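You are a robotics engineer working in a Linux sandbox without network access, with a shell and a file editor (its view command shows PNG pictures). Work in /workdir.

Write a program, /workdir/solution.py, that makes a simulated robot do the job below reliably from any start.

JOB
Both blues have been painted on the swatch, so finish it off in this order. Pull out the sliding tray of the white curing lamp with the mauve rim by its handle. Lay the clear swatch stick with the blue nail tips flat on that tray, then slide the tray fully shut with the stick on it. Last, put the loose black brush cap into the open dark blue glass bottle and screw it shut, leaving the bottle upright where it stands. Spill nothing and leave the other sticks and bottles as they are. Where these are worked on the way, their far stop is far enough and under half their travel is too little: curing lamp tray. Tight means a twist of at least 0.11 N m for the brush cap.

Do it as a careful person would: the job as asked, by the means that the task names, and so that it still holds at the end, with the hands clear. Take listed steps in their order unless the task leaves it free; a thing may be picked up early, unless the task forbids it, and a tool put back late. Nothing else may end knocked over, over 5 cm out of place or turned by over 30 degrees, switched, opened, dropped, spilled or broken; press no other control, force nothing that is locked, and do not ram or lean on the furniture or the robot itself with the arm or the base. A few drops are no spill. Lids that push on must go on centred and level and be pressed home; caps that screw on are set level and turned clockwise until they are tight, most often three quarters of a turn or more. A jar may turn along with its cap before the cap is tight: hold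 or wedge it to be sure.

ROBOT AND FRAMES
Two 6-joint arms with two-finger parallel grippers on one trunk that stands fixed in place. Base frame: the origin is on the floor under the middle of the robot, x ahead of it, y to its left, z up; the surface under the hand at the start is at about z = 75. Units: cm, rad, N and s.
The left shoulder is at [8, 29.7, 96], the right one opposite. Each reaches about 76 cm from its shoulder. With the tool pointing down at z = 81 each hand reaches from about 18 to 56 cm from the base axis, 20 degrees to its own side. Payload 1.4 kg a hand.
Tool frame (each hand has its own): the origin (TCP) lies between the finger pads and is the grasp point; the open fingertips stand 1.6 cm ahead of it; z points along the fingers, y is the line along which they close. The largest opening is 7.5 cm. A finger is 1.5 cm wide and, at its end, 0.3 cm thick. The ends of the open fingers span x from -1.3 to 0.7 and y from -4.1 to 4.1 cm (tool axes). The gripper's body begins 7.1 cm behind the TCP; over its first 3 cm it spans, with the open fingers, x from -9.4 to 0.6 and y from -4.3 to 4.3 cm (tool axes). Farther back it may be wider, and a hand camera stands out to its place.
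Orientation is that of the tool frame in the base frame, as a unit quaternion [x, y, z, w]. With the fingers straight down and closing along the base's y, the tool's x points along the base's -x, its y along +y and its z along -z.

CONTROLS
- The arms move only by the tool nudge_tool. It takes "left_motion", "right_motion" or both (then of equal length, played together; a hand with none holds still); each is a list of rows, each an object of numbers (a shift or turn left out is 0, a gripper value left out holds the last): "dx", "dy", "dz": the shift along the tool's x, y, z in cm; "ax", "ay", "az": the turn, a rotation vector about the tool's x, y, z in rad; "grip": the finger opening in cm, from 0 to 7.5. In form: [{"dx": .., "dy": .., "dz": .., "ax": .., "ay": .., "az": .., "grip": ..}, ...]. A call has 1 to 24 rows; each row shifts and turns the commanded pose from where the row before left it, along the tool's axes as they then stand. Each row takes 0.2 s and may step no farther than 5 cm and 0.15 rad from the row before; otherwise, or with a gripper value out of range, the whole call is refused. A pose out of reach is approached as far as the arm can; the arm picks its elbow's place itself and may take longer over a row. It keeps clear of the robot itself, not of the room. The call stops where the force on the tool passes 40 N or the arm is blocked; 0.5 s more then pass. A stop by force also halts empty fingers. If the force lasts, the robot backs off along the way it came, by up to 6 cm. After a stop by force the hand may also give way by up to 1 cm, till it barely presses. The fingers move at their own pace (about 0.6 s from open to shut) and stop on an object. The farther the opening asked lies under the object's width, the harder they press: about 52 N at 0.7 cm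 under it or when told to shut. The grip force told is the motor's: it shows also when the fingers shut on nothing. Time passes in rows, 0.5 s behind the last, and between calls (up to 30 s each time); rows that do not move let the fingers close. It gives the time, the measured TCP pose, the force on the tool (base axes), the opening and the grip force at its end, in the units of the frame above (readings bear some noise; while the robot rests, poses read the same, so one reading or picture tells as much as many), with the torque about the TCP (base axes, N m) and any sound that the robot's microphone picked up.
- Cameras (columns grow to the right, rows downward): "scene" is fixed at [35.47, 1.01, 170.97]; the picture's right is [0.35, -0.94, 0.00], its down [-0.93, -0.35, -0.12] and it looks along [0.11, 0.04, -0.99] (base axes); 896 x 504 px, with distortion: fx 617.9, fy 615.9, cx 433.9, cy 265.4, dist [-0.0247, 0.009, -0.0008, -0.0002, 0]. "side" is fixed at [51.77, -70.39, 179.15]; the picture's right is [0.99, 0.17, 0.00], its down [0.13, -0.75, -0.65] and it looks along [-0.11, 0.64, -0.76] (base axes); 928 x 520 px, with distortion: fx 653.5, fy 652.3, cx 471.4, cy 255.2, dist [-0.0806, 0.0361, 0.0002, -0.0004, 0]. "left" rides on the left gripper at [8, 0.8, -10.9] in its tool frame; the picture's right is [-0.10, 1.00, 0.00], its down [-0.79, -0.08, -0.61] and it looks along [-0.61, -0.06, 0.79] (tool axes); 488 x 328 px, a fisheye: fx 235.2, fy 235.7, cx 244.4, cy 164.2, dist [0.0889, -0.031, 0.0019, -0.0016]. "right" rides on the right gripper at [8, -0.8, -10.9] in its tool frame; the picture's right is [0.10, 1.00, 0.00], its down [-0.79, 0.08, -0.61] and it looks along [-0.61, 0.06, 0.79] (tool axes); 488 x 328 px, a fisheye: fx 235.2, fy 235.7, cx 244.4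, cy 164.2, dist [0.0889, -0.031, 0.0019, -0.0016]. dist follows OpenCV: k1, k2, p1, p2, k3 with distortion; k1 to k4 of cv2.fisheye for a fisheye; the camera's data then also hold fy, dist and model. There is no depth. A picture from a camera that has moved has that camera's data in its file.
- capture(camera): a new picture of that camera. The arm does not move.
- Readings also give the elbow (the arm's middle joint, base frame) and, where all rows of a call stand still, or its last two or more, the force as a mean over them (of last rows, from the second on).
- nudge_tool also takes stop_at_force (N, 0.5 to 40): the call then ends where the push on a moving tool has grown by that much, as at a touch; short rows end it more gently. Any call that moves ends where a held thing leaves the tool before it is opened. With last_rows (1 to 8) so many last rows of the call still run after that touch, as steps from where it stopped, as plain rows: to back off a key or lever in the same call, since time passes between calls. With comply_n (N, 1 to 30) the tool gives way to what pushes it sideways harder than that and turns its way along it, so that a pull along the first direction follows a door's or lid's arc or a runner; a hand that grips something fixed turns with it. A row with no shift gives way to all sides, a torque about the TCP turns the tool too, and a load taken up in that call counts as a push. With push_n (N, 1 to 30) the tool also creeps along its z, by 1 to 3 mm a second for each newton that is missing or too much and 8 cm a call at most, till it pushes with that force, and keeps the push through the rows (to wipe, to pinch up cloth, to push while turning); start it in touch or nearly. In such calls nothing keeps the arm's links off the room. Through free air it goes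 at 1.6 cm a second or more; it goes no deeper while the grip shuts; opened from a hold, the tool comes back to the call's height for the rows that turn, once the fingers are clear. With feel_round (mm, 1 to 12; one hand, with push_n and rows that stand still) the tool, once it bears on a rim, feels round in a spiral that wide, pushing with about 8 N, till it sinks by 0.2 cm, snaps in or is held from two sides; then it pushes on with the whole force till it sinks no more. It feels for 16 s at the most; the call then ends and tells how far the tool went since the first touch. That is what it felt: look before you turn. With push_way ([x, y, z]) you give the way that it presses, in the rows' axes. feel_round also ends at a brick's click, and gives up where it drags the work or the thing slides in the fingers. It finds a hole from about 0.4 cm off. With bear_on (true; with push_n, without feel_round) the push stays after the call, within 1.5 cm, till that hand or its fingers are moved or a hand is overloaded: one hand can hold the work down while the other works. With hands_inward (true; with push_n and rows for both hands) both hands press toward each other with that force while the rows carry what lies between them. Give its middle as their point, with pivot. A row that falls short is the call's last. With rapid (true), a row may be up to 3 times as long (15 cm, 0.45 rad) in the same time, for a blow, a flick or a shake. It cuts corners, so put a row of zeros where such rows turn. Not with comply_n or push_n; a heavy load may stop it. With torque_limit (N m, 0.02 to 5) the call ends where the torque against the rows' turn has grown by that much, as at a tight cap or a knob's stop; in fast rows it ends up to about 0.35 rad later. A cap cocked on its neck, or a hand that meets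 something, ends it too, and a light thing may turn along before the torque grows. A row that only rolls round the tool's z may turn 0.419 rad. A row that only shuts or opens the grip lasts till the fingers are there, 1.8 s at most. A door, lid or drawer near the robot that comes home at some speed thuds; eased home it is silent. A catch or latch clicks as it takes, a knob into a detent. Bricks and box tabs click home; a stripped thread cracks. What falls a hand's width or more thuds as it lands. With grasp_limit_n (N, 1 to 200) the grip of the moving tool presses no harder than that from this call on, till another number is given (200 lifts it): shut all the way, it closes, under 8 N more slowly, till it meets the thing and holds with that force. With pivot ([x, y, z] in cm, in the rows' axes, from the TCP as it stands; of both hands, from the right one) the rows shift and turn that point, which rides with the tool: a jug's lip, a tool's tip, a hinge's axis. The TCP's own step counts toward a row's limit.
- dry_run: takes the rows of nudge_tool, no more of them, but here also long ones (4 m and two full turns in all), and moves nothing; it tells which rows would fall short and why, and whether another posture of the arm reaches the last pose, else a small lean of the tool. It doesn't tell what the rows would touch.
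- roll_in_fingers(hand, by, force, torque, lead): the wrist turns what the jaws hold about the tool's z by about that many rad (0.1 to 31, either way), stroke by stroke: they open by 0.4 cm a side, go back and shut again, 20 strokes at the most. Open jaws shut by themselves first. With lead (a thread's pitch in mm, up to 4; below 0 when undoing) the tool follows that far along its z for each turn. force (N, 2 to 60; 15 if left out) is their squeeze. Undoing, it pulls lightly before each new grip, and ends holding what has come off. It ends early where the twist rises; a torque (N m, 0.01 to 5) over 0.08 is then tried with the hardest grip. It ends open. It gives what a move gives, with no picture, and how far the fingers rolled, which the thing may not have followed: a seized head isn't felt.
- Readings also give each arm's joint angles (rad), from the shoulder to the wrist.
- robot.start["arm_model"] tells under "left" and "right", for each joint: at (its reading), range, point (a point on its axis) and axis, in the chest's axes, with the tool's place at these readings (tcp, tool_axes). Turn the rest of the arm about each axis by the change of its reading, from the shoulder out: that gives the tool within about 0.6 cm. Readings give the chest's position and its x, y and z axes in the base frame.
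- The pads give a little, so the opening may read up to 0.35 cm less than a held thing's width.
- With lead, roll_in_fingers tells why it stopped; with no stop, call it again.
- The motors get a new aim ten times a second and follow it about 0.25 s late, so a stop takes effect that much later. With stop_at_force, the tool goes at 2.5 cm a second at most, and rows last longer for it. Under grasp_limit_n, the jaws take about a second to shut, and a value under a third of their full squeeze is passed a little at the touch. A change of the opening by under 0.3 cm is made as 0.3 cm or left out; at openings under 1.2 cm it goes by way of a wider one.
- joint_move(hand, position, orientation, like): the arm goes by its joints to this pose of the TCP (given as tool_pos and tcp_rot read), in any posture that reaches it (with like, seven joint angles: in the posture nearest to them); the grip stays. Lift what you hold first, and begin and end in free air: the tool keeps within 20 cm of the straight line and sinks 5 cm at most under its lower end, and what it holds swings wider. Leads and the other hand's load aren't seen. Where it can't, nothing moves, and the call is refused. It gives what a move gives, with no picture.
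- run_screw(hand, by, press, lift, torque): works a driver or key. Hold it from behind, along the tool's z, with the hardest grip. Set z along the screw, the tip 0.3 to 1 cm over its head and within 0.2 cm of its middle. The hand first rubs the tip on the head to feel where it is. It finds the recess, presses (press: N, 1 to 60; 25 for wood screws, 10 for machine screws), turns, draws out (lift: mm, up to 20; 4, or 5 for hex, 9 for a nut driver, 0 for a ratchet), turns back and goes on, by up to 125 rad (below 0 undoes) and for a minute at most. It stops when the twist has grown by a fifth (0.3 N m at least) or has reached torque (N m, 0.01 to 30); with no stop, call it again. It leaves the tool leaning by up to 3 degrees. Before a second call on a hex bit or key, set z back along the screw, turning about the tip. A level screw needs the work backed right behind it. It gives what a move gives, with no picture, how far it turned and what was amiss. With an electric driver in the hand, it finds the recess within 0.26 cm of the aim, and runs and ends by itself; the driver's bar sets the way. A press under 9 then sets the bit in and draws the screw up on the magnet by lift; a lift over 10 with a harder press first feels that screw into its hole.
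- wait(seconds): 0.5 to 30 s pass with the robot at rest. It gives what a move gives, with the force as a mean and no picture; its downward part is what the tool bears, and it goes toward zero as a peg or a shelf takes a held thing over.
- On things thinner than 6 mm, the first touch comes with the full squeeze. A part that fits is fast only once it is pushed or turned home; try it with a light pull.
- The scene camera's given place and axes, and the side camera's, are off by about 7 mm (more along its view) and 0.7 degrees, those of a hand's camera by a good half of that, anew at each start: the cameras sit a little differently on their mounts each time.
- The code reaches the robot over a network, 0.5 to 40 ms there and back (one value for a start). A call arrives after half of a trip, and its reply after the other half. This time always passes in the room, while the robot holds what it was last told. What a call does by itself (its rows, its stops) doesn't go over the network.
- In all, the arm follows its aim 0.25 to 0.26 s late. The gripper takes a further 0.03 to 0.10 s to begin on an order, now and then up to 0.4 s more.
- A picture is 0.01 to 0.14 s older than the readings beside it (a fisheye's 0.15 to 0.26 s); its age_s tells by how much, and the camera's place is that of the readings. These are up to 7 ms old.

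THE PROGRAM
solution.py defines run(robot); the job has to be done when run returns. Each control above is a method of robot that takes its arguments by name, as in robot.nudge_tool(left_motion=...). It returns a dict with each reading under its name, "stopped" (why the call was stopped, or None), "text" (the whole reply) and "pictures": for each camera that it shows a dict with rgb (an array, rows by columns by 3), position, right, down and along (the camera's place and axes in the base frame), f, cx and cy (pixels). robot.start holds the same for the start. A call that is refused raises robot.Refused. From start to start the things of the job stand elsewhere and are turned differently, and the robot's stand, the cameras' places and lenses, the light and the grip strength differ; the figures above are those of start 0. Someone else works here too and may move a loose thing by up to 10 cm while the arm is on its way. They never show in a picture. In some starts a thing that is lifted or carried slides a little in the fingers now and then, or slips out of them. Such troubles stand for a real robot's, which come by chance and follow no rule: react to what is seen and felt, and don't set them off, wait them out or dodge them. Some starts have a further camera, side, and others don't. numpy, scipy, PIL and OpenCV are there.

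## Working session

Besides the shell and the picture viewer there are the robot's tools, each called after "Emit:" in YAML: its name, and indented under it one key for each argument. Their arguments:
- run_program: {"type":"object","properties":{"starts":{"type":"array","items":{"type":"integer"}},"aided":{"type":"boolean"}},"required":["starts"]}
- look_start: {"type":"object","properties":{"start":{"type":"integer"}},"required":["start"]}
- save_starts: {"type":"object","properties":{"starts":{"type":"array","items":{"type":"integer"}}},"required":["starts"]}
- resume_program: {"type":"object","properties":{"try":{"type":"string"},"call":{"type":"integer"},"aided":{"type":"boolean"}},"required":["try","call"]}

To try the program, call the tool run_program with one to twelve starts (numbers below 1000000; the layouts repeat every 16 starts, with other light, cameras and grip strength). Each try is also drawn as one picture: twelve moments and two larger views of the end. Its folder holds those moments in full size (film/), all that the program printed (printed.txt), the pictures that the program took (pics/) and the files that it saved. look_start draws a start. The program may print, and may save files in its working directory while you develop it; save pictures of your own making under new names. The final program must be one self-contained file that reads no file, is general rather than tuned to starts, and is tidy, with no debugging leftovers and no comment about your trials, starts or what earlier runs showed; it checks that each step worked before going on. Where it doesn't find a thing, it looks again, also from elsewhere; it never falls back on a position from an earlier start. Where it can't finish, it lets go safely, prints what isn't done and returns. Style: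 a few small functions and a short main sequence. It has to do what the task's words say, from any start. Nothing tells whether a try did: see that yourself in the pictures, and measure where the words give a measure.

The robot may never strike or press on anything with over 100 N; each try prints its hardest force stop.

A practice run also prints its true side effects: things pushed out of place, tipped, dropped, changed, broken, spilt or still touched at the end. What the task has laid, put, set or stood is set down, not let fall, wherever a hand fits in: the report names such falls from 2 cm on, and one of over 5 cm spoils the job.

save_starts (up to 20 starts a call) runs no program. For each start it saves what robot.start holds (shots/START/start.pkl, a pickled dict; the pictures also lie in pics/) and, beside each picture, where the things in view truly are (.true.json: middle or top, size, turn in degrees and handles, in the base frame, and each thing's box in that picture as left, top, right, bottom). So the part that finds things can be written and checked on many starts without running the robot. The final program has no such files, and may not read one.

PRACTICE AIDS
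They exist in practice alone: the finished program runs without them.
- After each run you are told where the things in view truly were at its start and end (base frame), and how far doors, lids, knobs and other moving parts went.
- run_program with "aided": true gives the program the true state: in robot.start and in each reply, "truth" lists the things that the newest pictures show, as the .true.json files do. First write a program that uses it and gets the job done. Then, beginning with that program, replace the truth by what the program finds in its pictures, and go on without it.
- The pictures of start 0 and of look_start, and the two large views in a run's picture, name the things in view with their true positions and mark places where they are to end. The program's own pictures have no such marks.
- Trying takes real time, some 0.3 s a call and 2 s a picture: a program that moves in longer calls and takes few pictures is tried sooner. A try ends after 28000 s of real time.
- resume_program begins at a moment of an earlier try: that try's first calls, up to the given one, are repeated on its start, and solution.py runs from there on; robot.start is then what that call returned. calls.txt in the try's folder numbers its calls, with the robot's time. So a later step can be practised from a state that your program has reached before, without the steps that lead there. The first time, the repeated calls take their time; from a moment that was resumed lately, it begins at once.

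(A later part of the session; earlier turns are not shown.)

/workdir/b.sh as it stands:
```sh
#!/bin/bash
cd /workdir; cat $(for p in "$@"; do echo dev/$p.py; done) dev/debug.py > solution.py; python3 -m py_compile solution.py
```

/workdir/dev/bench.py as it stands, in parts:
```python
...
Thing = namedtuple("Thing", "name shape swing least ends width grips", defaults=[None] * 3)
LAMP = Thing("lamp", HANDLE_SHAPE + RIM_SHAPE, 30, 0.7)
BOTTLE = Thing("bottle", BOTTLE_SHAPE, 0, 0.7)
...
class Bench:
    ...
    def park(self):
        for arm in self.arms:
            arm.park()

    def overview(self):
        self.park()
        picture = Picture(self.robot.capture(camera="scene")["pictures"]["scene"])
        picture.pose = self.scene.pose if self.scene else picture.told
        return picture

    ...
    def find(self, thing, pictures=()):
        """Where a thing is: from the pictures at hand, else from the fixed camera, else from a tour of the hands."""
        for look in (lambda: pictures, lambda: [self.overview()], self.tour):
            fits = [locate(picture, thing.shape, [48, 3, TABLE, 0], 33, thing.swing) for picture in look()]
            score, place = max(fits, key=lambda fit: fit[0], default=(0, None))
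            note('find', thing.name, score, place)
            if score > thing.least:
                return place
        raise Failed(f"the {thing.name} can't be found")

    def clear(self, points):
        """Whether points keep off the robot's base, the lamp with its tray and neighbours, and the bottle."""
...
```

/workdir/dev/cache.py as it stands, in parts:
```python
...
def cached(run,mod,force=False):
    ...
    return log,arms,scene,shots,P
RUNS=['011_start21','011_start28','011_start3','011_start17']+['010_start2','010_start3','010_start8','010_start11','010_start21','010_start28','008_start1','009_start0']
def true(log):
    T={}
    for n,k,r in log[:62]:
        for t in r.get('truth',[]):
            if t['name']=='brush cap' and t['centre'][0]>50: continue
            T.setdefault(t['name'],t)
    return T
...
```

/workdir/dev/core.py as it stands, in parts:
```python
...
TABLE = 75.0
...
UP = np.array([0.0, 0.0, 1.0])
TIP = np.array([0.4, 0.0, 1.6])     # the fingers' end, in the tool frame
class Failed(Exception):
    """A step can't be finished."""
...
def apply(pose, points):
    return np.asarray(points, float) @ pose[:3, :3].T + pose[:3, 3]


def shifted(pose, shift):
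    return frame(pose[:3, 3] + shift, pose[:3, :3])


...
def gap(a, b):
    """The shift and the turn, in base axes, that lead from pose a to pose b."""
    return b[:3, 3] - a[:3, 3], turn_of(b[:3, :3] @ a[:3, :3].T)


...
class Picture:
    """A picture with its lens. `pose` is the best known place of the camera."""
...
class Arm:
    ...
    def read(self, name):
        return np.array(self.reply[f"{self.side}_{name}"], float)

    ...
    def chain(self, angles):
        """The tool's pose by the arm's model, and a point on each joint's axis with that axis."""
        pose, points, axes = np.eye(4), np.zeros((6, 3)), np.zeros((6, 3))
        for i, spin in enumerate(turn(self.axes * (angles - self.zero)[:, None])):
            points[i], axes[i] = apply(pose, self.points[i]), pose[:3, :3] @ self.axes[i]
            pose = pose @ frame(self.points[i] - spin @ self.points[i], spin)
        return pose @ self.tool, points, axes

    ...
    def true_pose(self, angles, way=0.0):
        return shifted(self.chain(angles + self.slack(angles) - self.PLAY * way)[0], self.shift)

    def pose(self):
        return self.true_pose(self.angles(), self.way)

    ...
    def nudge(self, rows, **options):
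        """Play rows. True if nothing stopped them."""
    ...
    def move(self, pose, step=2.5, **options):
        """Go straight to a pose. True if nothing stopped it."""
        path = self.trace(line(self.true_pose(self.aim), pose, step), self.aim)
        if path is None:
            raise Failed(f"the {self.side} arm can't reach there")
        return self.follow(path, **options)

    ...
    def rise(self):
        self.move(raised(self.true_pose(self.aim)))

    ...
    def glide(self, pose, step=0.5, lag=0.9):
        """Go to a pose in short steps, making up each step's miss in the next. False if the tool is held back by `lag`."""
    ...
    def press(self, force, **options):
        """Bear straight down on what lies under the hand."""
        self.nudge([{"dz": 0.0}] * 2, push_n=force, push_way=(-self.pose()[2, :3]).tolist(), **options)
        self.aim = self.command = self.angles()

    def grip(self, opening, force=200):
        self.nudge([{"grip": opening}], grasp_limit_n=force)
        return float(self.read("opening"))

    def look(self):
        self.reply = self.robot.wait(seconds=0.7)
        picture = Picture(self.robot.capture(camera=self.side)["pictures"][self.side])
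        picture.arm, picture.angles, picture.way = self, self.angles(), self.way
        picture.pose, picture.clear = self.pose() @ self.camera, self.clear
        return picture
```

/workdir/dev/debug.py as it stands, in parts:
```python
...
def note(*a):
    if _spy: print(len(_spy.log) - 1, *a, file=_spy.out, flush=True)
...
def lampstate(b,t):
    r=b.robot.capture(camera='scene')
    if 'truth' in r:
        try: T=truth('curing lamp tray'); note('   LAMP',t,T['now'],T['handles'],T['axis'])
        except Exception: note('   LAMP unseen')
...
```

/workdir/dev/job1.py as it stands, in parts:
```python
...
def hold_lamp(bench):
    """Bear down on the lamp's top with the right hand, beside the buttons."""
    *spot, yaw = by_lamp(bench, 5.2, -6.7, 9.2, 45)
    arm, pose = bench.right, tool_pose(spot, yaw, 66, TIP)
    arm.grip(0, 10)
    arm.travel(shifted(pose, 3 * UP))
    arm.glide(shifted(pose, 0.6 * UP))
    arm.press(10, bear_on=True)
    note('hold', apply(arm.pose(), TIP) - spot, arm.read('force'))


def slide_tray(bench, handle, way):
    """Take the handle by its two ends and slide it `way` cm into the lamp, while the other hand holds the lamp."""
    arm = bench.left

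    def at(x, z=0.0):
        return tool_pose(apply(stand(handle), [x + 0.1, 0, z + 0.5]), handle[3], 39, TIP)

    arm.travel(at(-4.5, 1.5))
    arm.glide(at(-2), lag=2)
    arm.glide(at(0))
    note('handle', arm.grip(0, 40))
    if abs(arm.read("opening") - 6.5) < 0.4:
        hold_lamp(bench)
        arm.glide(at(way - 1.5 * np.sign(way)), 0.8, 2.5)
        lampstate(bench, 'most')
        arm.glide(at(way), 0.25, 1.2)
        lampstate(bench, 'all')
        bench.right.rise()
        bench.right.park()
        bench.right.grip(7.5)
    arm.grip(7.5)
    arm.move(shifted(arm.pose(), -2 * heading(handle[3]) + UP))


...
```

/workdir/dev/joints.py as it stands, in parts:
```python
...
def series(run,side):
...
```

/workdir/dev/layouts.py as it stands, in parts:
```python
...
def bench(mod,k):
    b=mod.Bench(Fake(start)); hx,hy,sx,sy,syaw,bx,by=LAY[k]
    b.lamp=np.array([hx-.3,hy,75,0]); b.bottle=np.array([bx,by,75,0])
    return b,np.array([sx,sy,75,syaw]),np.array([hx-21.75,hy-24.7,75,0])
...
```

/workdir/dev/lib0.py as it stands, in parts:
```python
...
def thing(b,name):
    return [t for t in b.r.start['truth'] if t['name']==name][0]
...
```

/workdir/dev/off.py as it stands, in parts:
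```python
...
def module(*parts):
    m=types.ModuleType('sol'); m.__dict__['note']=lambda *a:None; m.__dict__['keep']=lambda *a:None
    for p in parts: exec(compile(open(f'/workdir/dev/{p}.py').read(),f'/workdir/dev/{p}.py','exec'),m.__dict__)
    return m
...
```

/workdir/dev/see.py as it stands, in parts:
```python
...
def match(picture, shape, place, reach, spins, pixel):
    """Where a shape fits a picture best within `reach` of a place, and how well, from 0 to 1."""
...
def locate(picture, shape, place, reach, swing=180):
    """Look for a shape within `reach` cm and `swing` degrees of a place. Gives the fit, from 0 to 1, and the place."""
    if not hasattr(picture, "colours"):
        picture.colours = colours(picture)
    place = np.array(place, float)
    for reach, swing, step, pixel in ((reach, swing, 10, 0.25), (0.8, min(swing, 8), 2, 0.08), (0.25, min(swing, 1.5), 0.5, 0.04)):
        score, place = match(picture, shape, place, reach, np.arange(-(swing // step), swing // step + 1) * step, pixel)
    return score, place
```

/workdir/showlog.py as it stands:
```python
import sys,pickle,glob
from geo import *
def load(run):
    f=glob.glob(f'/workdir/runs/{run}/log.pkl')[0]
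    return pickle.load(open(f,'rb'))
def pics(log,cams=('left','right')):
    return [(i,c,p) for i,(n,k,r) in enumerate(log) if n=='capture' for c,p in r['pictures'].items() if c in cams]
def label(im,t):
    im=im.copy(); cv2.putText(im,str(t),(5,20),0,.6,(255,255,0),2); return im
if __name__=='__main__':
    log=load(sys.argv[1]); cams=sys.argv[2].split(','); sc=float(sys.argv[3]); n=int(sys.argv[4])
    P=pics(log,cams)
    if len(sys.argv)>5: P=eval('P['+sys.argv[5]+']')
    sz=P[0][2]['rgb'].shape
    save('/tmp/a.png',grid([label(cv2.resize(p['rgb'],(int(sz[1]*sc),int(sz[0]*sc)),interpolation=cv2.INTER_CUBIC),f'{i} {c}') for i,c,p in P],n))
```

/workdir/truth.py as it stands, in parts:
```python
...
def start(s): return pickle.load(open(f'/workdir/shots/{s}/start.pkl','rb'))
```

View /tmp/a.png

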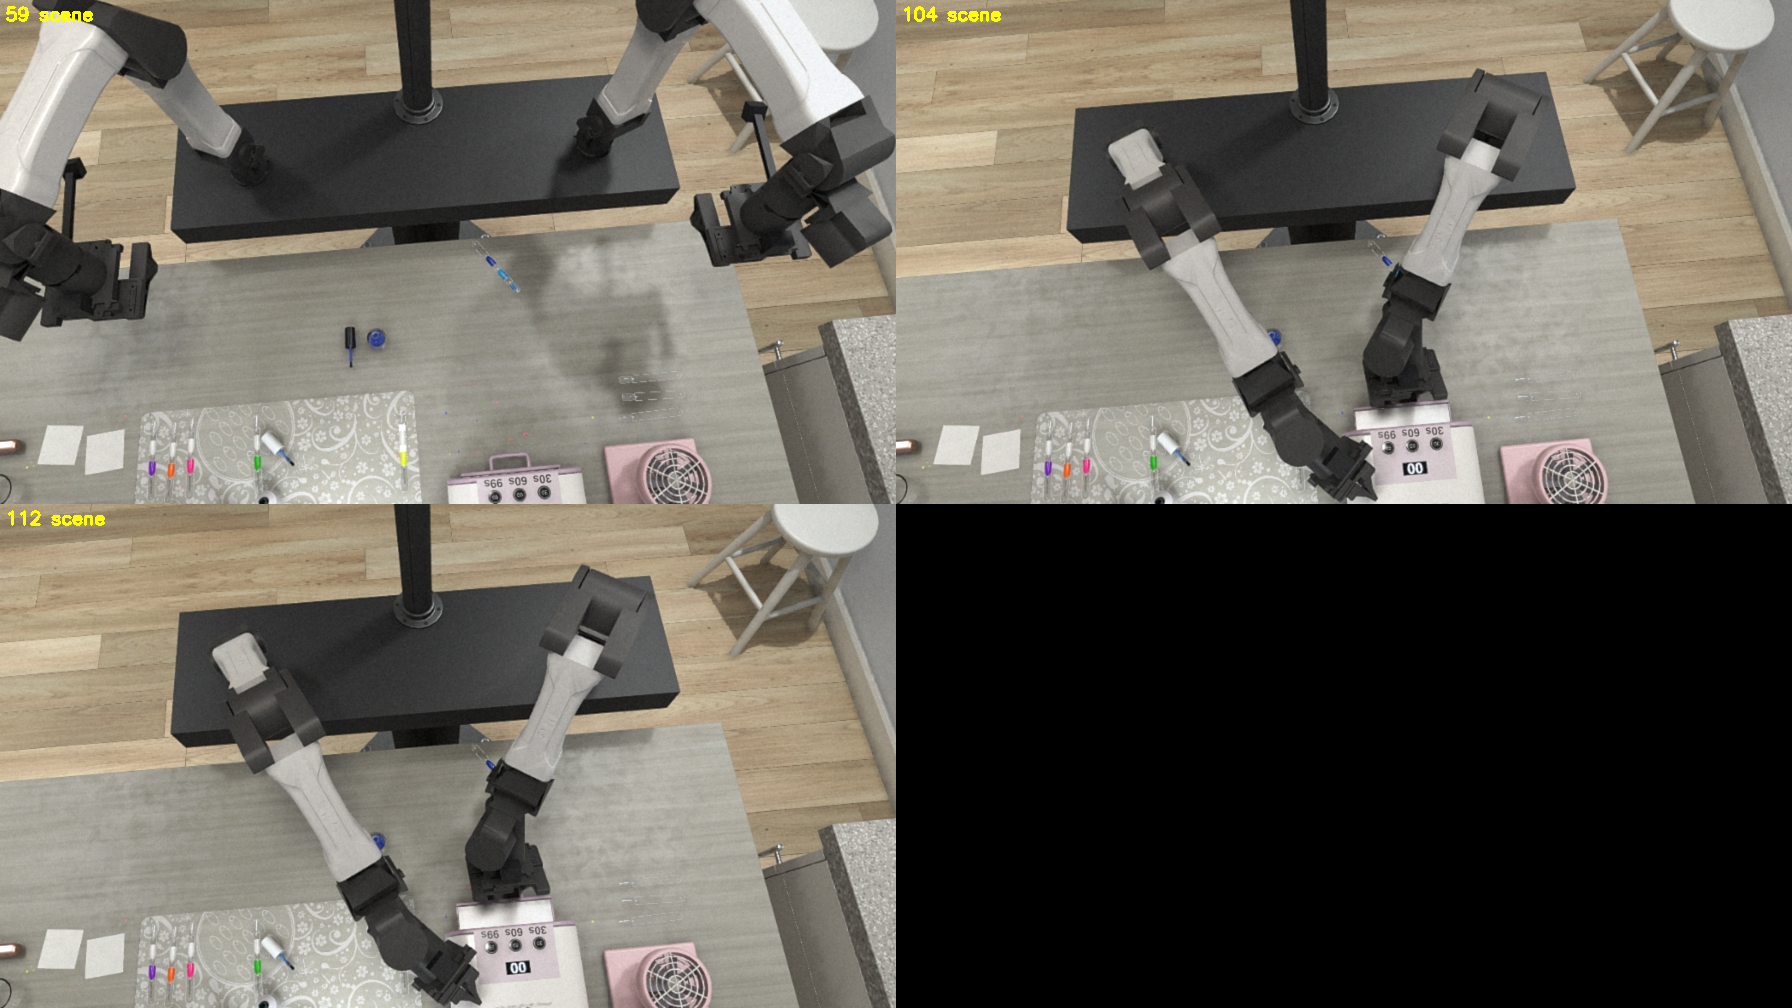

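```bash
cd /workdir && cat dev/joints.py; cat recal.py; cat ov.py
```

```text
import sys; sys.path.insert(0,'/workdir')
from ov import *
def series(run,side):
    log=load(run); a=m.Arm(Fake(log[0][2]),side); q=a.angles(); C=a.chain(q)[0]; c=q.copy(); out=[]; lastq=q
    for i,(n,k,r) in enumerate(log):
        if n not in('nudge_tool','wait'): continue
        rows=k.get(side+'_motion'); c0=c.copy(); prev=c.copy()
        for w in rows or []:
            C=C@m.frame([w.get(x,0) for x in('dx','dy','dz')],m.turn([w.get(x,0) for x in('ax','ay','az')]))
            prev=c.copy()
            for _ in range(6): c=c+a.step(c,C,.05)[0]
        a.reply=r; q=a.angles()
        if r.get('stopped') and rows: C=a.chain(q)[0]; c=q.copy()
        out.append((i,n,len(rows or []),c.copy(),q,c-prev,q-lastq,a.read('force'))); lastq=q
    return a,out
if __name__=='__main__':
    a,out=series(sys.argv[1],sys.argv[2])
    for i,n,k,c,q,dc,dq,F in out:
        if int(sys.argv[3])<=i<=int(sys.argv[4]): print(i,n[:4],k,'c-q',np.degrees(c-q),'dq',np.degrees(dq))
from ov import *
import time
def rebuild(run,mod,n=12):
    log=load(run); arms={s:mod.Arm(Fake(log[0][2]),s) for s in('right','left')}; shots=[]; scene=None; allp={}
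    for i,(name,k,r) in enumerate(log):
        if name!='capture': 
            for a in arms.values(): a.reply=r
            continue
        c=k['camera']; p=mod.Picture(r['pictures'][c]); p.truth=r.get('truth'); p.i=i; allp[i]=p; p.cam=c
        if c=='scene':
            if scene is None: scene=p
            continue
        if c=='side': continue
        a=arms[c]; p.arm=a; p.clear=a.clear; p.angles=a.angles(); p.way=r['kept']['state'][1]; p.opening=float(a.read('opening')); p.pose=a.true_pose(p.angles,p.way)@a.camera
        if len(shots)<n: shots.append(p)
    for a in arms.values(): a.reply=log[0][2]
    return log,list(arms.values()),scene,shots,allp
def repose(allp,scene):
    for p in allp.values():
        if hasattr(p,'arm'): p.tool=p.arm.true_pose(p.angles,p.way); p.pose=p.tool@p.arm.camera
        elif p.cam=='scene': p.pose=scene.pose
def top(p,x0,x1,y0,y1,res,z):
    X,Y=np.meshgrid(np.arange(x1,x0,-res),np.arange(y1,y0,-res),indexing='ij')
    return p.sample(p.rgb,np.dstack([X,Y,np.full_like(X,z)]))
from showlog import *
from dev.off import *
m=module('core')
def pic(log,i):
    r=log[i][2]; c=list(r['pictures'])[0]; p=m.Picture(r['pictures'][c])
    if 'kept' in r and 'pose' in r['kept']: p.pose=r['kept']['pose']; p.tool=r['kept']['tool']
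    p.truth=r.get('truth'); return p
def zoom(p,P,h,sc,curves=(),g=.7):
    c=p.project(np.array(P,float)); M=np.array([[sc,0,h*sc-c[0]*sc],[0,sc,h*sc-c[1]*sc]])
    im=gamma(cv2.warpAffine(p.rgb,M,(int(2*h*sc),int(2*h*sc)),flags=cv2.INTER_CUBIC),g)
    for C in curves:
        uv=(p.project(np.array(C,float))-c+h)*sc
        if len(uv)==1: cv2.circle(im,tuple(np.int32(uv[0]*16)),40,(255,0,0),1,cv2.LINE_AA,4)
        else: cv2.polylines(im,[np.int32(uv*16)],False,(0,255,0),1,cv2.LINE_AA,4)
    return im
```

```bash
cd /workdir && cat > dev/stiff.py <<'E'
import sys; sys.path.insert(0,'/workdir')
from dev.joints import *
X=[];Y=[]
for run in ['014_start0','014_start11','015_start9','013_start0']:
  log=load(run)
  for side in('left','right'):
    a,out=series(run,side)
    for i,n,k,c,q,dc,dq,F in out:
        if any('push_n' in kk for _,kk,_ in log[:i+1]): break
        a.reply=log[i][2]
        T=a.read('wrist_torque'); P,pts,ax=a.chain(q)
        tau=np.einsum('ij,j->i',np.cross(ax,(P[:3,3]-pts)/100),F)+ax@T
        X.append(c-q);Y.append(tau)
X=np.array(X);Y=np.array(Y)
for j in range(6):
    A=np.c_[X[:,j],np.ones(len(X))]; w,*_=np.linalg.lstsq(A,Y[:,j],rcond=None); print(j,w,np.std(Y[:,j]),np.std(Y[:,j]-A@w),np.degrees(np.abs(X[:,j]).max()))
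E
python3 dev/stiff.py
```

```text
0 [-22.61   0.04] 0.2911588590765476 0.2792143026963392 1.066523806840766
1 [-4.35 -0.  ] 0.5183024513032349 0.5160388459954096 2.189691116115706
2 [-90.5   -0.11] 1.1503506664892262 0.8194926765224154 1.8144654032149068
3 [-11.1   -0.08] 0.8199813864002459 0.8084846940994607 3.8655108006248557
4 [-7.95 -0.03] 0.13190968074671774 0.1199076653691442 2.200273799085371
5 [-2.79 -0.01] 0.08187069828349822 0.07927374577269099 2.0347647014506514
```

```bash
cd /workdir && python3 - <<'E'
import re
s=open('dev/see.py').read()
s=s.replace("""    for reach, swing, step, pixel in ((reach, swing, 10, 0.25), (0.8, min(swing, 8), 2, 0.08), (0.25, min(swing, 1.5), 0.5, 0.04)):
        score, place = match(picture, shape, place, reach, np.arange(-(swing // step), swing // step + 1) * step, pixel)
""","""    for most, widest, step, pixel in ((99, 180, 10, 0.25), (3, 10, 5, 0.2), (0.8, 6, 2, 0.08), (0.25, 1.5, 0.5, 0.04)):
        turns = min(swing, widest) // step
        score, place = match(picture, shape, place, min(reach, most), np.arange(-turns, turns + 1) * step, pixel)
""")
open('dev/see.py','w').write(s)
s=open('dev/bench.py').read()
s=s.replace("""            fits = [locate(picture, thing.shape, [48, 3, TABLE, 0], 33, thing.swing) for picture in look()]
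""","""            fits = [locate(picture, thing.shape, [x, y, TABLE, 0], 17, thing.swing)
                    for picture, x, y in product(look(), (33, 60), (-18, 14))]
""")
open('dev/bench.py','w').write(s)
E
cat truth.py; cat > dev/tfind.py <<'E'
import sys,time; sys.path.insert(0,'/workdir')
from dev.off import *
from truth import *
from itertools import product
mod=module('core','calib','see','bench')
for s in range(int(sys.argv[1]),36,2):
    st=start(s); p=mod.Picture(st['pictures']['scene']); out=[]
    for th in (mod.LAMP,):
        t0=time.time()
        fits=sorted([mod.locate(p,th.shape,[x,y,75,0],17,th.swing) for x,y in product((33,60),(-18,14))],key=lambda f:-f[0])
        out.append('%s %s %.1fs'%(th.name,' '.join('%.2f %s'%(a,b[[0,1,3]]) for a,b in fits[:2]),time.time()-t0))
    print(s,*out,flush=True)
E
python3 dev/tfind.py 0 > /tmp/o0 & python3 dev/tfind.py 1 > /tmp/o1; wait; sort -n /tmp/o0 /tmp/o1
```

```text
import json,glob,pickle,numpy as np
def truth(s):
    T={}
    for f in sorted(glob.glob(f'/workdir/shots/{s}/pics/*.true.json')):
        for t in json.load(open(f))['things']:
            key=(t['name'],tuple(t.get('centre',t.get('top'))))
            T.setdefault(key,t)
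    return list(T.values())
def start(s): return pickle.load(open(f'/workdir/shots/{s}/start.pkl','rb'))
0 lamp 0.78 [61.84 13.54  0.5 ] 0.25 [65.99  2.88 12.5 ] 2.8s
1 lamp 0.18 [64.09 28.73  5.  ] 0.12 [ 55.39 -35.68   2.5 ] 2.6s
2 lamp 0.71 [61.79  8.38  0.5 ] 0.44 [61.78  2.52  0.  ] 3.2s
3 lamp 0.61 [62.75 14.16  0.  ] 0.30 [63.7   3.04 10.5 ] 2.7s
4 lamp 0.79 [63.05  9.09  0.  ] 0.50 [63.05  3.04  0.5 ] 2.9s
5 lamp 0.59 [ 66.19  25.52 -45.  ] 0.51 [62.01  3.04 -0.5 ] 3.0s
6 lamp 0.63 [62.46 13.71  0.5 ] 0.37 [63.19  3.04  8.5 ] 2.9s
7 lamp 0.68 [61.42  9.83 -0.5 ] 0.35 [61.33  2.64 19.  ] 3.3s
8 lamp 0.79 [58.71 11.21  0.  ] 0.42 [58.86  3.04  2.5 ] 2.8s
9 lamp 0.58 [57.04  9.84  0.5 ] 0.32 [57.76  3.04  7.5 ] 2.6s
10 lamp 0.60 [62.    3.59  0.5 ] 0.53 [62.01  3.04  1.  ] 2.6s
11 lamp 0.67 [58.    4.13 -0.5 ] 0.56 [58.    3.04  0.  ] 2.6s
12 lamp 0.72 [62.88  9.29  0.  ] 0.44 [62.88  3.04  0.5 ] 2.5s
13 lamp 0.58 [62.79 10.09 -0.5 ] 0.32 [63.39  3.04  6.5 ] 2.5s
14 lamp 0.82 [60.8   8.96  0.  ] 0.52 [60.8   3.04  0.  ] 2.7s
15 lamp 0.77 [57.25  9.83  0.  ] 0.45 [57.17  3.04 -1.  ] 2.8s
16 lamp 0.77 [61.96 14.29  0.  ] 0.25 [65.88  1.6  34.5 ] 2.8s
17 lamp 0.62 [62.42  4.55  0.  ] 0.48 [62.46  3.04  1.  ] 2.6s
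18 lamp 0.76 [60.25  9.83  0.5 ] 0.45 [60.26  3.04  0.  ] 2.9s
19 lamp 0.72 [61.38 14.38  0.5 ] 0.21 [64.91  1.56 29.5 ] 2.6s
20 lamp 0.66 [61.79 10.   -0.5 ] 0.31 [64.47  2.76 22.5 ] 2.6s
21 lamp 0.72 [62.79  6.8   1.5 ] 0.42 [64.86  2.08  3.5 ] 3.0s
22 lamp 0.67 [60.79 13.83  0.  ] 0.27 [61.21  3.04  5.  ] 2.5s
23 lamp 0.61 [61.13  9.63 -0.5 ] 0.34 [61.65  3.04  6.5 ] 2.8s
24 lamp 0.79 [55.79  9.04  0.  ] 0.48 [55.75  3.04 -0.5 ] 2.7s
25 lamp 0.67 [57.21 10.42  0.  ] 0.44 [57.21  3.04  0.  ] 2.6s
26 lamp 0.80 [61.67  4.54  0.  ] 0.63 [61.63  3.04  0.  ] 2.8s
27 lamp 0.79 [58.54  4.5   1.  ] 0.62 [58.58  3.04  1.5 ] 2.7s
28 lamp 0.73 [61.46  9.62 -0.5 ] 0.42 [61.34  3.04 -1.  ] 2.7s
29 lamp 0.68 [63.42  9.84  0.  ] 0.38 [63.38  3.04 -0.5 ] 2.9s
30 lamp 0.69 [61.3  10.04  0.5 ] 0.40 [61.26  3.04 -0.5 ] 2.9s
31 lamp 0.67 [56.46 10.13  0.  ] 0.35 [56.62  3.04  3.5 ] 2.5s
32 lamp 0.69 [61.79 13.33 -0.5 ] 0.32 [61.6   3.04 -1.5 ] 2.8s
33 lamp 0.64 [ 67.26  23.52 -39.5 ] 0.54 [63.05  3.04  0.  ] 4.0s
34 lamp 0.71 [61.51 10.    0.  ] 0.41 [61.47  3.04 -0.5 ] 2.6s
35 lamp 0.79 [62.25 14.66  0.  ] 0.31 [63.53  3.04 12.5 ] 3.0s
```

```bash
cd /workdir && python3 - <<'E'
s=open('dev/see.py').read()
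s=s.replace("""np.arange(-turns, turns + 1) * step, pixel)
""","""np.arange(-turns, turns + 1) * step, pixel)
        if score < 0.3:
            break
""")
open('dev/see.py','w').write(s)
s=open('dev/cache.py').read()
s=s.replace("'008_start1','009_start0']","'008_start1','009_start0','015_start0','015_start9']")
open('dev/cache.py','w').write(s)
E
cat > dev/tfind2.py <<'E'
import sys,time; sys.path.insert(0,'/workdir')
from dev.cache import *
from itertools import product
mod=module('core','calib','see','bench')
for run in RUNS[int(sys.argv[1])::2]:
    log,arms,scene,shots,P=cached(run,mod); T=true(log); h=T['curing lamp tray']['handles'][0]
    th=mod.LAMP; t0=time.time()
    fits=sorted([(*mod.locate(p,th.shape,[x,y,75,0],17,th.swing),p.i) for p,x,y in product([scene]+shots,(33,60),(-18,14))],key=lambda f:-f[0])
    good=[f for f in fits if np.hypot(*(f[1][:2]-h[:2]))<2]; bad=[f for f in fits if np.hypot(*(f[1][:2]-h[:2]))>4]
    print(run,' '.join('%d:%.2f %s'%(i,a,b[[0,1,3]]-[*h[:2],0]) for a,b,i in good[:3]),'BAD %.2f %s'%bad[0][:2],'%.0fs'%(time.time()-t0),flush=True)
E
python3 dev/tfind2.py 0 > /tmp/o0 & python3 dev/tfind2.py 1 > /tmp/o1; wait; cat /tmp/o0 /tmp/o1 | grep BAD
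```

```text
011_start21 27:0.87 [-0.51  0.28  0.  ] 21:0.87 [-0.26  0.1   0.5 ] 43:0.82 [-0.38  0.1   0.5 ] BAD 0.55 [61.18 -0.5  75.   -3.  ] 27s
011_start3 43:0.87 [-0.29 -0.37  0.5 ] 27:0.87 [-0.38 -0.29 -0.5 ] 21:0.86 [-0.34 -0.29  0.  ] BAD 0.55 [ 60.71   6.83  75.   -11.5 ] 15s
010_start2 20:0.88 [ 0.08 -0.34 -0.5 ] 15:0.87 [ 0.33 -0.46  0.5 ] 24:0.86 [ 0.25 -0.39 -0.5 ] BAD 0.60 [62.05  3.04 75.   -1.5 ] 24s
010_start8 20:0.87 [-0.09  0.7  -0.5 ] 15:0.87 [0.11 0.7  0.  ] 24:0.83 [-0.14  0.61  0.  ] BAD 0.60 [55.64 16.75 75.   11.5 ] 23s
010_start21 15:0.87 [-0.09  0.48  0.5 ] 20:0.87 [-0.76  0.49  1.  ] 31:0.81 [-0.75  0.59 -0.5 ] BAD 0.58 [61.07 -0.84 75.   -4.5 ] 27s
008_start1 15:0.88 [-0.21  0.06  0.  ] 20:0.87 [-0.42  0.36  0.  ] 24:0.81 [-0.42  0.22  0.5 ] BAD 0.68 [59.08 10.46 75.   31.5 ] 24s
015_start0 39:0.87 [-0.63 -0.16  0.5 ] 33:0.85 [-0.59 -0.17 -0.5 ] 49:0.85 [-0.63 -0.25  0.5 ] BAD 0.54 [54.35 21.9  75.   -1.5 ] 15s
011_start28 21:0.87 [-0.38 -0.05  0.5 ] 27:0.87 [-0.42  0.03  0.5 ] 43:0.81 [-0.38 -0.05  1.  ] BAD 0.58 [61.38  3.04 75.   -1.  ] 20s
011_start17 21:0.88 [-0.09  0.01 -0.5 ] 27:0.87 [-0.17  0.11  0.  ] 33:0.83 [-0.13  0.18  0.  ] BAD 0.68 [59.41 10.12 75.   29.  ] 25s
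010_start3 31:0.87 [-0.25 -0.33  0.  ] 15:0.86 [-0.17 -0.21  0.  ] 24:0.86 [-0.13 -0.16  0.  ] BAD 0.57 [60.74  7.52 75.   -6.5 ] 15s
010_start11 20:0.88 [-0.18 -0.15  0.  ] 7:0.85 [-0.1  -0.23  1.  ] 15:0.83 [-0.06 -0.28  1.  ] BAD 0.59 [55.36 12.51 75.   14.  ] 34s
010_start28 20:0.88 [-0.25 -0.05  0.5 ] 15:0.87 [-0.26 -0.05  0.5 ] 31:0.80 [-0.34  0.15  0.  ] BAD 0.59 [61.46  3.04 75.   -1.  ] 22s
009_start0 24:0.88 [-0.42 -0.12  0.  ] 31:0.85 [-0.55 -0.33  0.5 ] 20:0.84 [-0.92 -0.25  0.5 ] BAD 0.53 [ 59.83   6.97  75.   -17.  ] 15s
015_start9 33:0.88 [-0.47  0.99 -0.5 ] 25:0.87 [-0.44  0.82  0.  ] 10:0.87 [-0.44  0.74  0.  ] BAD 0.60 [54.87 17.14 75.   16.5 ] 20s
```

```bash
cd /workdir && python3 - <<'E'
s=open('dev/bench.py').read()
a=s.index("        for look in (lambda: pictures"); b=s.index("        raise Failed(f\"the {thing.name} can't be found\")")
s=s[:a]+'''        for look in (lambda: pictures, lambda: [self.overview()], self.tour):
            best = thing.least, None
            for picture, x, y in product(look(), (33, 60), (-18, 14)):
                if best[0] < 0.85:
                    best = max(best, locate(picture, thing.shape, [x, y, TABLE, 0], 17, thing.swing), key=lambda fit: fit[0])
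            note('find', thing.name, best)
            if best[1] is not None:
                return best[1]
'''+s[b:]
s=s.replace('RIM_SHAPE, 30, 0.7)','RIM_SHAPE, 30, 0.72)')
open('dev/bench.py','w').write(s)
s=open('dev/core.py').read()
s=s.replace('''    def grip(self, opening''','''    def bear(self, force):
        """Lean on what lies under the fingers, keeping the hand's pose, until it pushes back with `force`. True if it does."""
        below = shifted(self.true_pose(self.aim), -1.2 * UP)
        for _ in range(16):
            self.aim = self.angles()
            moved = self.move(below)
            note('   bear', gap(below, self.pose()), self.read('force'), np.degrees(self.command - self.angles()))
            if not moved or self.read("force")[2] > force:
                break
        return self.read("force")[2] > force

    def relax(self):
        """Take back all push."""
        angles = self.angles()
        rows = self.rows(np.linspace(self.command, angles, 5)[1:])
        self.aim = self.command = angles
        self.way = np.zeros(6)
        self.nudge(rows)

    def grip(self, opening''')
open('dev/core.py','w').write(s)
s=open('dev/job1.py').read()
s=s.replace('''    arm.glide(shifted(pose, 0.6 * UP))
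    arm.press(10, bear_on=True)
''','''    arm.glide(pose)
    arm.bear(12)
''')
s=s.replace('''        bench.right.rise()
        bench.right.park()''','''        arm.relax()
        bench.right.relax()
        bench.right.park()''')
s=s.replace("lampstate(bench, 'most')","lampstate(bench, 'most'); bench.right.reply=arm.reply; note('holder',apply(bench.right.pose(),TIP),bench.right.read('force'))")
s=s.replace("note('hold', apply(arm.pose(), TIP) - spot,","note('hold', apply(arm.pose(), TIP), apply(arm.pose(), TIP) - spot,")
open('dev/job1.py','w').write(s)
E
./b.sh core calib see bench job1 e7
```

```text
(no output)
```

Emit:
run_program:
  starts: [0,9]
  aided: true

```text
start 0: the program ran to its end; ended at 252 s after 182 calls; force stops 0; side effects: none; picture: runs/016_start0/film.png
truly, at the start (base frame, cm): curing lamp tray middle [70.7, 14.5, 76.2], slid to 0.0 (shut 0.0, open 12.5); blue swatch stick middle [45.8, 19.4, 75.2], turned -151.0 degrees; curing lamp bed top [72.0, 14.5, 76.2], turned -90.0 degrees; blue polish bottle middle [46.3, 1.4, 77.6], turned -166.0 degrees; brush cap middle [41.7, -10.2, 75.9], turned -90.0 degrees; practice tip stick middle [51.3, 40.3, 75.2], turned -90.0 degrees; practice tip stick middle [54.4, 40.2, 75.2], turned -92.0 degrees; practice tip stick middle [57.5, 39.0, 75.2], turned -89.0 degrees; thirty second button middle [67.5, 18.1, 84.3], slid to -0.0 (shut 0.0, open 0.2); sixty second button middle [67.5, 14.5, 84.3], slid to -0.0 (shut 0.0, open 0.2); dryer fan middle [67.6, 37.5, 83.2], turned to -0.0 degrees (shut 0.0, open 360.0); ninety-nine second button middle [67.5, 10.9, 84.3], slid to -0.0 (shut 0.0, open 0.2); yellow swatch stick middle [59.5, -2.4, 75.3], turned 179.0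 degrees; nail dryer middle [68.0, 37.5, 79.9], turned -90.0 degrees; brush cap middle [57.8, -22.4, 76.0], turned -47.0 degrees; green swatch stick middle [58.1, -26.3, 75.3], turned -177.0 degrees
truly, at the end (base frame, cm): curing lamp tray middle [70.8, 14.5, 76.2], slid to 0.0 (shut 0.0, open 12.5); blue swatch stick middle [46.0, 19.0, 75.2], turned -151.0 degrees; curing lamp bed top [72.0, 14.5, 76.2], turned -90.0 degrees; blue polish bottle middle [46.3, 1.4, 77.6], turned -166.0 degrees; sixty second button middle [67.5, 14.5, 84.3], slid to -0.0 (shut 0.0, open 0.2); thirty second button middle [67.5, 18.1, 84.3], slid to -0.0 (shut 0.0, open 0.2); ninety-nine second button middle [67.5, 10.9, 84.3], slid to -0.0 (shut 0.0, open 0.2); gel curing lamp middle [73.0, 14.5, 79.6], turned -90.0 degrees; yellow swatch stick middle [59.5, -2.4, 75.3], turned 179.0 degrees; practice tip stick middle [57.5, 39.0, 75.2], turned -89.0 degrees; dryer fan middle [67.6, 37.5, 83.2], turned to -0.0 degrees (shut 0.0, open 360.0); practice tip stick middle [54.4, 40.2, 75.2], turned -92.0 degrees; practice tip stick middle [51.3, 40.3, 75.2], turned -90.0 degrees; dryer switch middle [72.4, 31.7, 76.8], turned to -12.0 degrees (shut -12.0, open 12.0); nail dryer middle [68.0, 37.5, 79.9], turned -90.0 degrees; brush cap middle [41.7, -10.2, 75.9], turned -90.0 degrees
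truly, parts that move: curing lamp tray slides from 0 (shut) to 125 (open) mm: 0 at the start, 0 to 0 on the way, 0 at the end; thirty second button slides from 0 (shut) to 2 (open) mm: -0 at the start, -0 to -0 on the way, -0 at the end; sixty second button slides from 0 (shut) to 2 (open) mm: -0 at the start, -0 to -0 on the way, -0 at the end; dryer fan turns from 0 (shut) to 360 (open) degrees: -0 at the start, -0 to -0 on the way, -0 at the end; ninety-nine second button slides from 0 (shut) to 2 (open) mm: -0 at the start, -0 to -0 on the way, -0 at the end; dryer switch turns from -12 (shut) to 12 (open) degrees: -12 at the start, -12 to -12 on the way, -12 at the end; cleanser dispenser lid turns from 0 (shut) to 125 (open) degrees: 0 at the start, 0 to 0 on the way, 0 at the end
Traceback (most recent call last):
  File "solution.py", line 860, in run
    try: _run(_spy)
         ~~~~^^^^^^
  File "solution.py", line 819, in run
    open_tray(b); lampstate(b,'opened')
    ~~~~~~~~~^^^
  File "solution.py", line 803, in open_tray
    move_tray(bench, PULL)
    ~~~~~~~~~^^^^^^^^^^^^^
  File "solution.py", line 776, in move_tray
    handle = measure_tray(bench)
  File "solution.py", line 734, in measure_tray
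    raise Failed("the tray's handle can't be found")
<run_path>.Failed: the tray's handle can't be found

start 9: the program ran to its end; ended at 208 s after 151 calls; force stops 0; side effects: none; picture: runs/016_start9/film.png
truly, at the start (base frame, cm): curing lamp tray middle [65.7, 9.5, 76.2], slid to 0.0 (shut 0.0, open 12.5); blue swatch stick middle [23.9, 11.5, 75.2], turned 34.0 degrees; blue polish bottle middle [35.9, -10.5, 77.6], turned -10.0 degrees; brush cap middle [36.7, -15.2, 75.9], turned -90.0 degrees; yellow swatch stick middle [54.5, -7.4, 75.3], turned 179.0 degrees; practice tip stick middle [46.3, 35.3, 75.2], turned -90.0 degrees; thirty second button middle [62.5, 13.1, 84.3], slid to -0.0 (shut 0.0, open 0.2); sixty second button middle [62.5, 9.5, 84.3], slid to -0.0 (shut 0.0, open 0.2); practice tip stick middle [49.4, 35.2, 75.2], turned -92.0 degrees; ninety-nine second button middle [62.5, 5.9, 84.3], slid to -0.0 (shut 0.0, open 0.2); brush cap middle [52.8, -27.4, 76.0], turned -47.0 degrees; practice tip stick middle [52.5, 34.0, 75.2], turned -89.0 degrees; green swatch stick middle [53.1, -31.3, 75.3], turned -177.0 degrees; dryer fan middle [62.6, 32.5, 83.2], turned to -0.0 degrees (shut 0.0, open 360.0); nail dryer middle [63.0, 32.5, 79.9], turned -90.0 degrees; blue gel bottle middle [60.4, -28.9, 77.7], turned -4.0 degrees
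truly, at the end (base frame, cm): curing lamp tray middle [54.1, 9.6, 76.2], slid to 10.88 (shut 0.0, open 12.5); blue swatch stick middle [23.9, 11.5, 75.2], turned 34.0 degrees; curing lamp bed top [55.4, 9.7, 76.2], turned -90.0 degrees; blue polish bottle middle [35.9, -10.5, 77.6], turned -10.0 degrees; sixty second button middle [61.8, 9.7, 84.3], slid to -0.0 (shut 0.0, open 0.2); thirty second button middle [61.8, 13.3, 84.3], slid to -0.0 (shut 0.0, open 0.2); ninety-nine second button middle [61.8, 6.1, 84.3], slid to -0.0 (shut 0.0, open 0.2); gel curing lamp middle [67.3, 9.7, 79.6], turned -90.0 degrees; yellow swatch stick middle [54.5, -7.4, 75.3], turned 179.0 degrees; practice tip stick middle [52.5, 34.0, 75.2], turned -89.0 degrees; practice tip stick middle [46.3, 35.3, 75.2], turned -90.0 degrees; practice tip stick middle [49.4, 35.2, 75.2], turned -92.0 degrees; dryer fan middle [62.6, 32.5, 83.2], turned to -0.0 degrees (shut 0.0, open 360.0); dryer switch middle [67.4, 26.7, 76.8], turned to -12.0 degrees (shut -12.0, open 12.0); nail dryer middle [63.0, 32.5, 79.9], turned -90.0 degrees; brush cap middle [36.7, -15.2, 75.9], turned -90.0 degrees
truly, parts that move: curing lamp tray slides from 0 (shut) to 125 (open) mm: 0 at the start, 0 to 108.9 on the way, 108.8 at the end; thirty second button slides from 0 (shut) to 2 (open) mm: -0 at the start, -0 to -0 on the way, -0 at the end; sixty second button slides from 0 (shut) to 2 (open) mm: -0 at the start, -0 to -0 on the way, -0 at the end; ninety-nine second button slides from 0 (shut) to 2 (open) mm: -0 at the start, -0 to -0 on the way, -0 at the end; dryer fan turns from 0 (shut) to 360 (open) degrees: -0 at the start, -0 to -0 on the way, -0 at the end; dryer switch turns from -12 (shut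) to 12 (open) degrees: -12 at the start, -12 to -12 on the way, -12 at the end
Traceback (most recent call last):
  File "solution.py", line 860, in run
    try: _run(_spy)
         ~~~~^^^^^^
  File "solution.py", line 819, in run
    open_tray(b); lampstate(b,'opened')
    ~~~~~~~~~^^^
  File "solution.py", line 803, in open_tray
    move_tray(bench, PULL)
    ~~~~~~~~~^^^^^^^^^^^^^
  File "solution.py", line 776, in move_tray
    handle = measure_tray(bench)
  File "solution.py", line 734, in measure_tray
    raise Failed("the tray's handle can't be found")
<run_path>.Failed: the tray's handle can't be found
```

```bash
cd /workdir && grep -v 'calib\|glide' runs/016_start0/notes.txt | cut -c1-170; echo; grep -v 'calib' runs/016_start9/notes.txt | tail -n +20 | cut -c1-190; python3 showlog.py 016_start0 left 1 3 6:; cp /tmp/a.png /tmp/b.png;  python3 showlog.py 016_start9 left 1 3 6:
```

```text
52 find lamp (0.8663793206214905, array([61.13, 14.38, 75.  ,  0.5 ]))
52 find bottle (0.8546833395957947, array([45.71,  1.25, 75.  ,  0.  ]))
52 find swatch stick (0.6, None)
59 find swatch stick (0.8760694861412048, array([  45.41,   19.33,   75.  , -151.  ]))
59 find swatch stick (0.6, None)
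66 find swatch stick (0.8760225176811218, array([  45.41,   19.33,   75.  , -151.  ]))
72 approach swatch stick 0.8489500284194946 [  45.41   19.45   75.   -151.  ] [  45.41   19.33   75.   -151.  ]
79 touch [ 0.09 -0.12  0.22] [ 0.2 -0.3  2.7]
80 took 0.0 25.1 [ 0.07 -0.1   0.12]
83 find swatch stick (0.6, None)
90 find swatch stick (0.8761600255966187, array([  45.41,   19.33,   75.  , -151.  ]))
90 find swatch stick (0.6, None)
97 find swatch stick (0.8762202858924866, array([  45.41,   19.33,   75.  , -151.  ]))
103 approach swatch stick 0.8488221764564514 [  45.41   19.45   75.   -151.  ] [  45.41   19.33   75.   -151.  ]
110 touch [ 0.21 -0.05  0.22] [0.6 0.1 2.5]
111 took 0.0 31.7 [0.15 0.01 0.05]
114 find swatch stick (0.6, None)
121 find swatch stick (0.8764291405677795, array([  45.41,   19.33,   75.  , -151.  ]))
121 find swatch stick (0.6, None)
128 find swatch stick (0.8753214478492737, array([  45.41,   19.33,   75.  , -151.  ]))
134 approach swatch stick 0.8503289818763733 [  45.37   19.41   75.   -151.  ] [  45.41   19.33   75.   -151.  ]
141 touch [ 0.13 -0.17  0.18] [-3.4  0.5  2.6]
142 took 0.0 31.6 [ 0.09 -0.08  0.03]
150 tray 0.7759312987327576 [60.96 14.26 75.    2.  ] 0.7352010607719421 [61.13 14.43 75.    2.  ]
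165 handle 0.0
172 tray 0.5920984745025635 [58.06 18.17 75.   19.5 ] 0.018435059115290642 [48.75 16.66 75.   19.5 ]
172 tray 0.5920984745025635 [58.06 18.17 75.   19.5 ] 0.40057653188705444 [61.76 14.48 75.   19.5 ]
172 tray 0.5920984745025635 [58.06 18.17 75.   19.5 ] 0.16257140040397644 [56.79 18.08 75.   19.5 ]
172 tray 0.5920984745025635 [58.06 18.17 75.   19.5 ] 0.016279060393571854 [48.02 17.   75.   19.5 ]
172 tray 0.5920984745025635 [58.06 18.17 75.   19.5 ] 0.018435059115290642 [48.75 16.66 75.   19.5 ]
177 tray 0.0 [54.96  8.26 75.   -8.  ] 0.0023776825983077288 [45.58  9.68 75.   -8.  ]
177 tray 0.0 [54.96  8.26 75.   -8.  ] 0.10989382863044739 [57.46  9.26 75.   -8.  ]
177 tray 0.0 [54.96  8.26 75.   -8.  ] 0.023813869804143906 [53.25 11.07 75.   -8.  ]
177 tray 0.0 [54.96  8.26 75.   -8.  ] 0.019162937998771667 [48.54 10.87 75.   -8.  ]
177 tray 0.0 [54.96  8.26 75.   -8.  ] 0.0023776825983077288 [45.58  9.68 75.   -8.  ]
182 tray 0.6522017121315002 [57.66 24.06 75.   29.5 ] 0.01969546265900135 [49.72 16.9  75.   29.5 ]
182 tray 0.6522017121315002 [57.66 24.06 75.   29.5 ] 0.24634242057800293 [59.41 21.56 75.   29.5 ]
182 tray 0.6522017121315002 [57.66 24.06 75.   29.5 ] 0.15313777327537537 [56.18 19.59 75.   29.5 ]
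182 tray 0.6522017121315002 [57.66 24.06 75.   29.5 ] 0.024704569950699806 [53.2  20.12 75.   29.5 ]
182 tray 0.6522017121315002 [57.66 24.06 75.   29.5 ] 0.01969546265900135 [49.72 16.9  75.   29.5 ]

86    glide [ 0.94 -0.67  2.5 ] [-1.2 -0.7  1.9]
87    glide [ 1.17 -0.36  1.65] [0.8 0.7 2.4]
88    glide [ 0.3  -0.26  1.44] [-2.9 -1.4  0.9]
89    glide [-0.35 -0.17  0.81] [-1.4 -2.3  0.5]
90    bear (array([0.39, 0.04, 1.01]), array([ 0.01, -0.02,  0.  ])) [-0.7 -0.3  2.9] [ 0.02  1.48 -0.14  0.38  0.29  0.1 ]
91    bear (array([0.46, 0.15, 0.91]), array([ 0.01, -0.03, -0.01])) [-0.6 -0.6  4.6] [0.02 1.73 0.   2.28 0.11 0.11]
92    bear (array([0.28, 0.35, 0.86]), array([ 0.02, -0.02,  0.01])) [-4.3 -2.2  5.1] [-0.22  1.92  0.24  3.29 -0.16 -0.11]
93    bear (array([0.4 , 0.12, 0.84]), array([ 0.02, -0.02,  0.  ])) [-0.4  0.5  4.9] [-0.07  2.11  0.37  4.43  0.89 -0.44]
94    bear (array([0.42, 0.16, 0.8 ]), array([ 0.01, -0.03,  0.  ])) [-1.4  0.   5.4] [ 0.1   2.22  0.6   5.51  0.93 -0.57]
95    bear (array([0.42, 0.15, 0.79]), array([ 0.01, -0.03, -0.  ])) [2.  1.1 3.7] [-0.07  2.39  0.87  6.36  0.62 -0.08]
96    bear (array([0.39, 0.09, 0.74]), array([ 0.01, -0.02, -0.  ])) [-2.8 -1.   4.3] [-0.06  2.52  1.22  6.96  0.06  0.09]
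97    bear (array([0.33, 0.18, 0.7 ]), array([ 0.01, -0.02,  0.  ])) [1.3 2.2 5.9] [ 0.1   2.59  1.51  7.7   0.67 -0.28]
98    bear (array([0.36, 0.12, 0.67]), array([ 0.01, -0.02,  0.  ])) [1.6 1.4 6. ] [ 0.12  2.65  1.83  8.36  1.32 -0.16]
99    bear (array([0.33, 0.09, 0.65]), array([ 0.01, -0.02,  0.  ])) [ 0.7 -0.6  6.3] [ 0.13  2.78  2.12  8.8   1.41 -0.04]
100    bear (array([0.33, 0.05, 0.61]), array([ 0.01, -0.02, -0.  ])) [4.2 2.1 6.3] [0.13 2.91 2.31 9.38 1.48 0.07]
101    bear (array([0.3 , 0.  , 0.57]), array([ 0.  , -0.01, -0.01])) [1.6 0.  7.2] [0.01 3.17 2.48 9.55 0.84 0.03]
102    bear (array([0.14, 0.12, 0.53]), array([ 0.01, -0.01,  0.01])) [2.3 0.9 8.6] [-0.05  3.35  2.58  9.84  0.66 -0.02]
103    bear (array([0.24, 0.  , 0.51]), array([ 0.  , -0.01, -0.  ])) [1.3 1.3 7.6] [ 0.07  3.56  2.7  10.01  1.33 -0.07]
104    bear (array([0.19, 0.08, 0.46]), array([ 0.01, -0.01, -0.  ])) [2.9 1.  8.1] [-0.03  3.71  2.66 10.57  0.95 -0.08]
105    bear (array([0.16, 0.05, 0.44]), array([ 0.01, -0.01,  0.  ])) [3.2 1.5 8.8] [-0.02  3.84  2.48 11.19  0.99 -0.14]
105 hold [61.65  3.81 83.46] [ 0.16  0.06 -0.74] [3.2 1.5 8.8]
106    glide [ 6.52 -1.18 -0.46] [ 8.3 -5.  -4. ]
107    glide [ 4.68 -0.85  0.38] [ 9.6 -4.5 -5.2]
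108    glide [ 3.6  -0.01  0.65] [12.  -5.3 -5.1]
109    glide [ 2.13 -0.57  0.63] [ 8.6 -3.8 -4.7]
110    glide [ 1.53 -0.07  0.92] [ 9.2 -3.7 -5.5]
111    glide [0.91 0.76 0.85] [ 7.6 -4.1 -4.7]
112    glide [1.   0.66 0.73] [ 7.1 -3.8 -3.5]
113    glide [2.58 0.92 0.75] [ 7.4 -3.1 -3.8]
114    glide [2.3  0.14 1.13] [11.3 -3.9 -5.1]
115    glide [1.4  0.5  0.98] [ 6.5 -3.2 -2.1]
116    glide [2.59 0.69 1.14] [ 7.8 -3.4 -3.8]
117    glide [1.28 0.73 1.36] [ 6.9 -2.4 -0.1]
118    glide [1.95 1.23 1.23] [ 9.9 -4.9  0. ]
119    glide [2.67 1.65 1.31] [ 7.1 -3.  -0.5]
120    LAMP most 9.78 [[46.6, 9.6, 76.5]] [-1.0, 0.0, 0.0]
120 holder [61.64  3.8  83.45] [1.2 0.6 9.1]
121    glide [2.4  1.56 1.22] [ 7.4 -2.1 -0.1]
122    glide [2.65 0.77 1.23] [ 6.1 -1.7 -0.6]
123    glide [ 2.8  -0.01  1.15] [ 6.4 -1.4 -1.3]
124    glide [1.44 1.09 1.04] [ 6.9 -2.4  0.3]
125    glide [1.18 1.03 1.16] [ 5.9 -0.9  0.2]
126    glide [3.03 0.85 1.08] [ 6.2 -1.5 -0.1]
127    glide [3.26 0.77 1.  ] [ 7.7 -2.1  0. ]
128    LAMP all 10.89 [[45.2, 9.6, 76.5]] [-1.0, 0.0, 0.0]
141 tray 0.627536416053772 [52.78 14.95 75.   27.5 ] 0.2853291928768158 [44.64  9.66 75.   27.5 ]
141 tray 0.627536416053772 [52.78 14.95 75.   27.5 ] 0.05616159737110138 [54.53 15.7  75.   27.5 ]
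141 tray 0.627536416053772 [52.78 14.95 75.   27.5 ] 0.2755860388278961 [47.23 10.6  75.   27.5 ]
141 tray 0.627536416053772 [52.78 14.95 75.   27.5 ] 0.2996247708797455 [45.38  8.36 75.   27.5 ]
141 tray 0.627536416053772 [52.78 14.95 75.   27.5 ] 0.2853291928768158 [44.64  9.66 75.   27.5 ]
146 tray 0.0 [50.23  4.41 75.   -9.5 ] 0.03750414773821831 [40.89  5.64 75.   -9.5 ]
146 tray 0.0 [50.23  4.41 75.   -9.5 ] 0.07032440602779388 [47.73  6.16 75.   -9.5 ]
146 tray 0.0 [50.23  4.41 75.   -9.5 ] 0.45282334089279175 [44.77 10.89 75.   -9.5 ]
146 tray 0.0 [50.23  4.41 75.   -9.5 ] 0.4530952274799347 [44.76 10.87 75.   -9.5 ]
146 tray 0.0 [50.23  4.41 75.   -9.5 ] 0.03750414773821831 [40.89  5.64 75.   -9.5 ]
151 tray 0.5779030323028564 [52.99 17.41 75.   28.  ] 0.3248952031135559 [44.57  9.52 75.   28.  ]
151 tray 0.5779030323028564 [52.99 17.41 75.   28.  ] 0.14551757276058197 [55.49 19.91 75.   28.  ]
151 tray 0.5779030323028564 [52.99 17.41 75.   28.  ] 0.23287640511989594 [46.96 13.03 75.   28.  ]
151 tray 0.5779030323028564 [52.99 17.41 75.   28.  ] 0.28410205245018005 [47.18 11.15 75.   28.  ]
151 tray 0.5779030323028564 [52.99 17.41 75.   28.  ] 0.3248952031135559 [44.57  9.52 75.   28.  ]
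```

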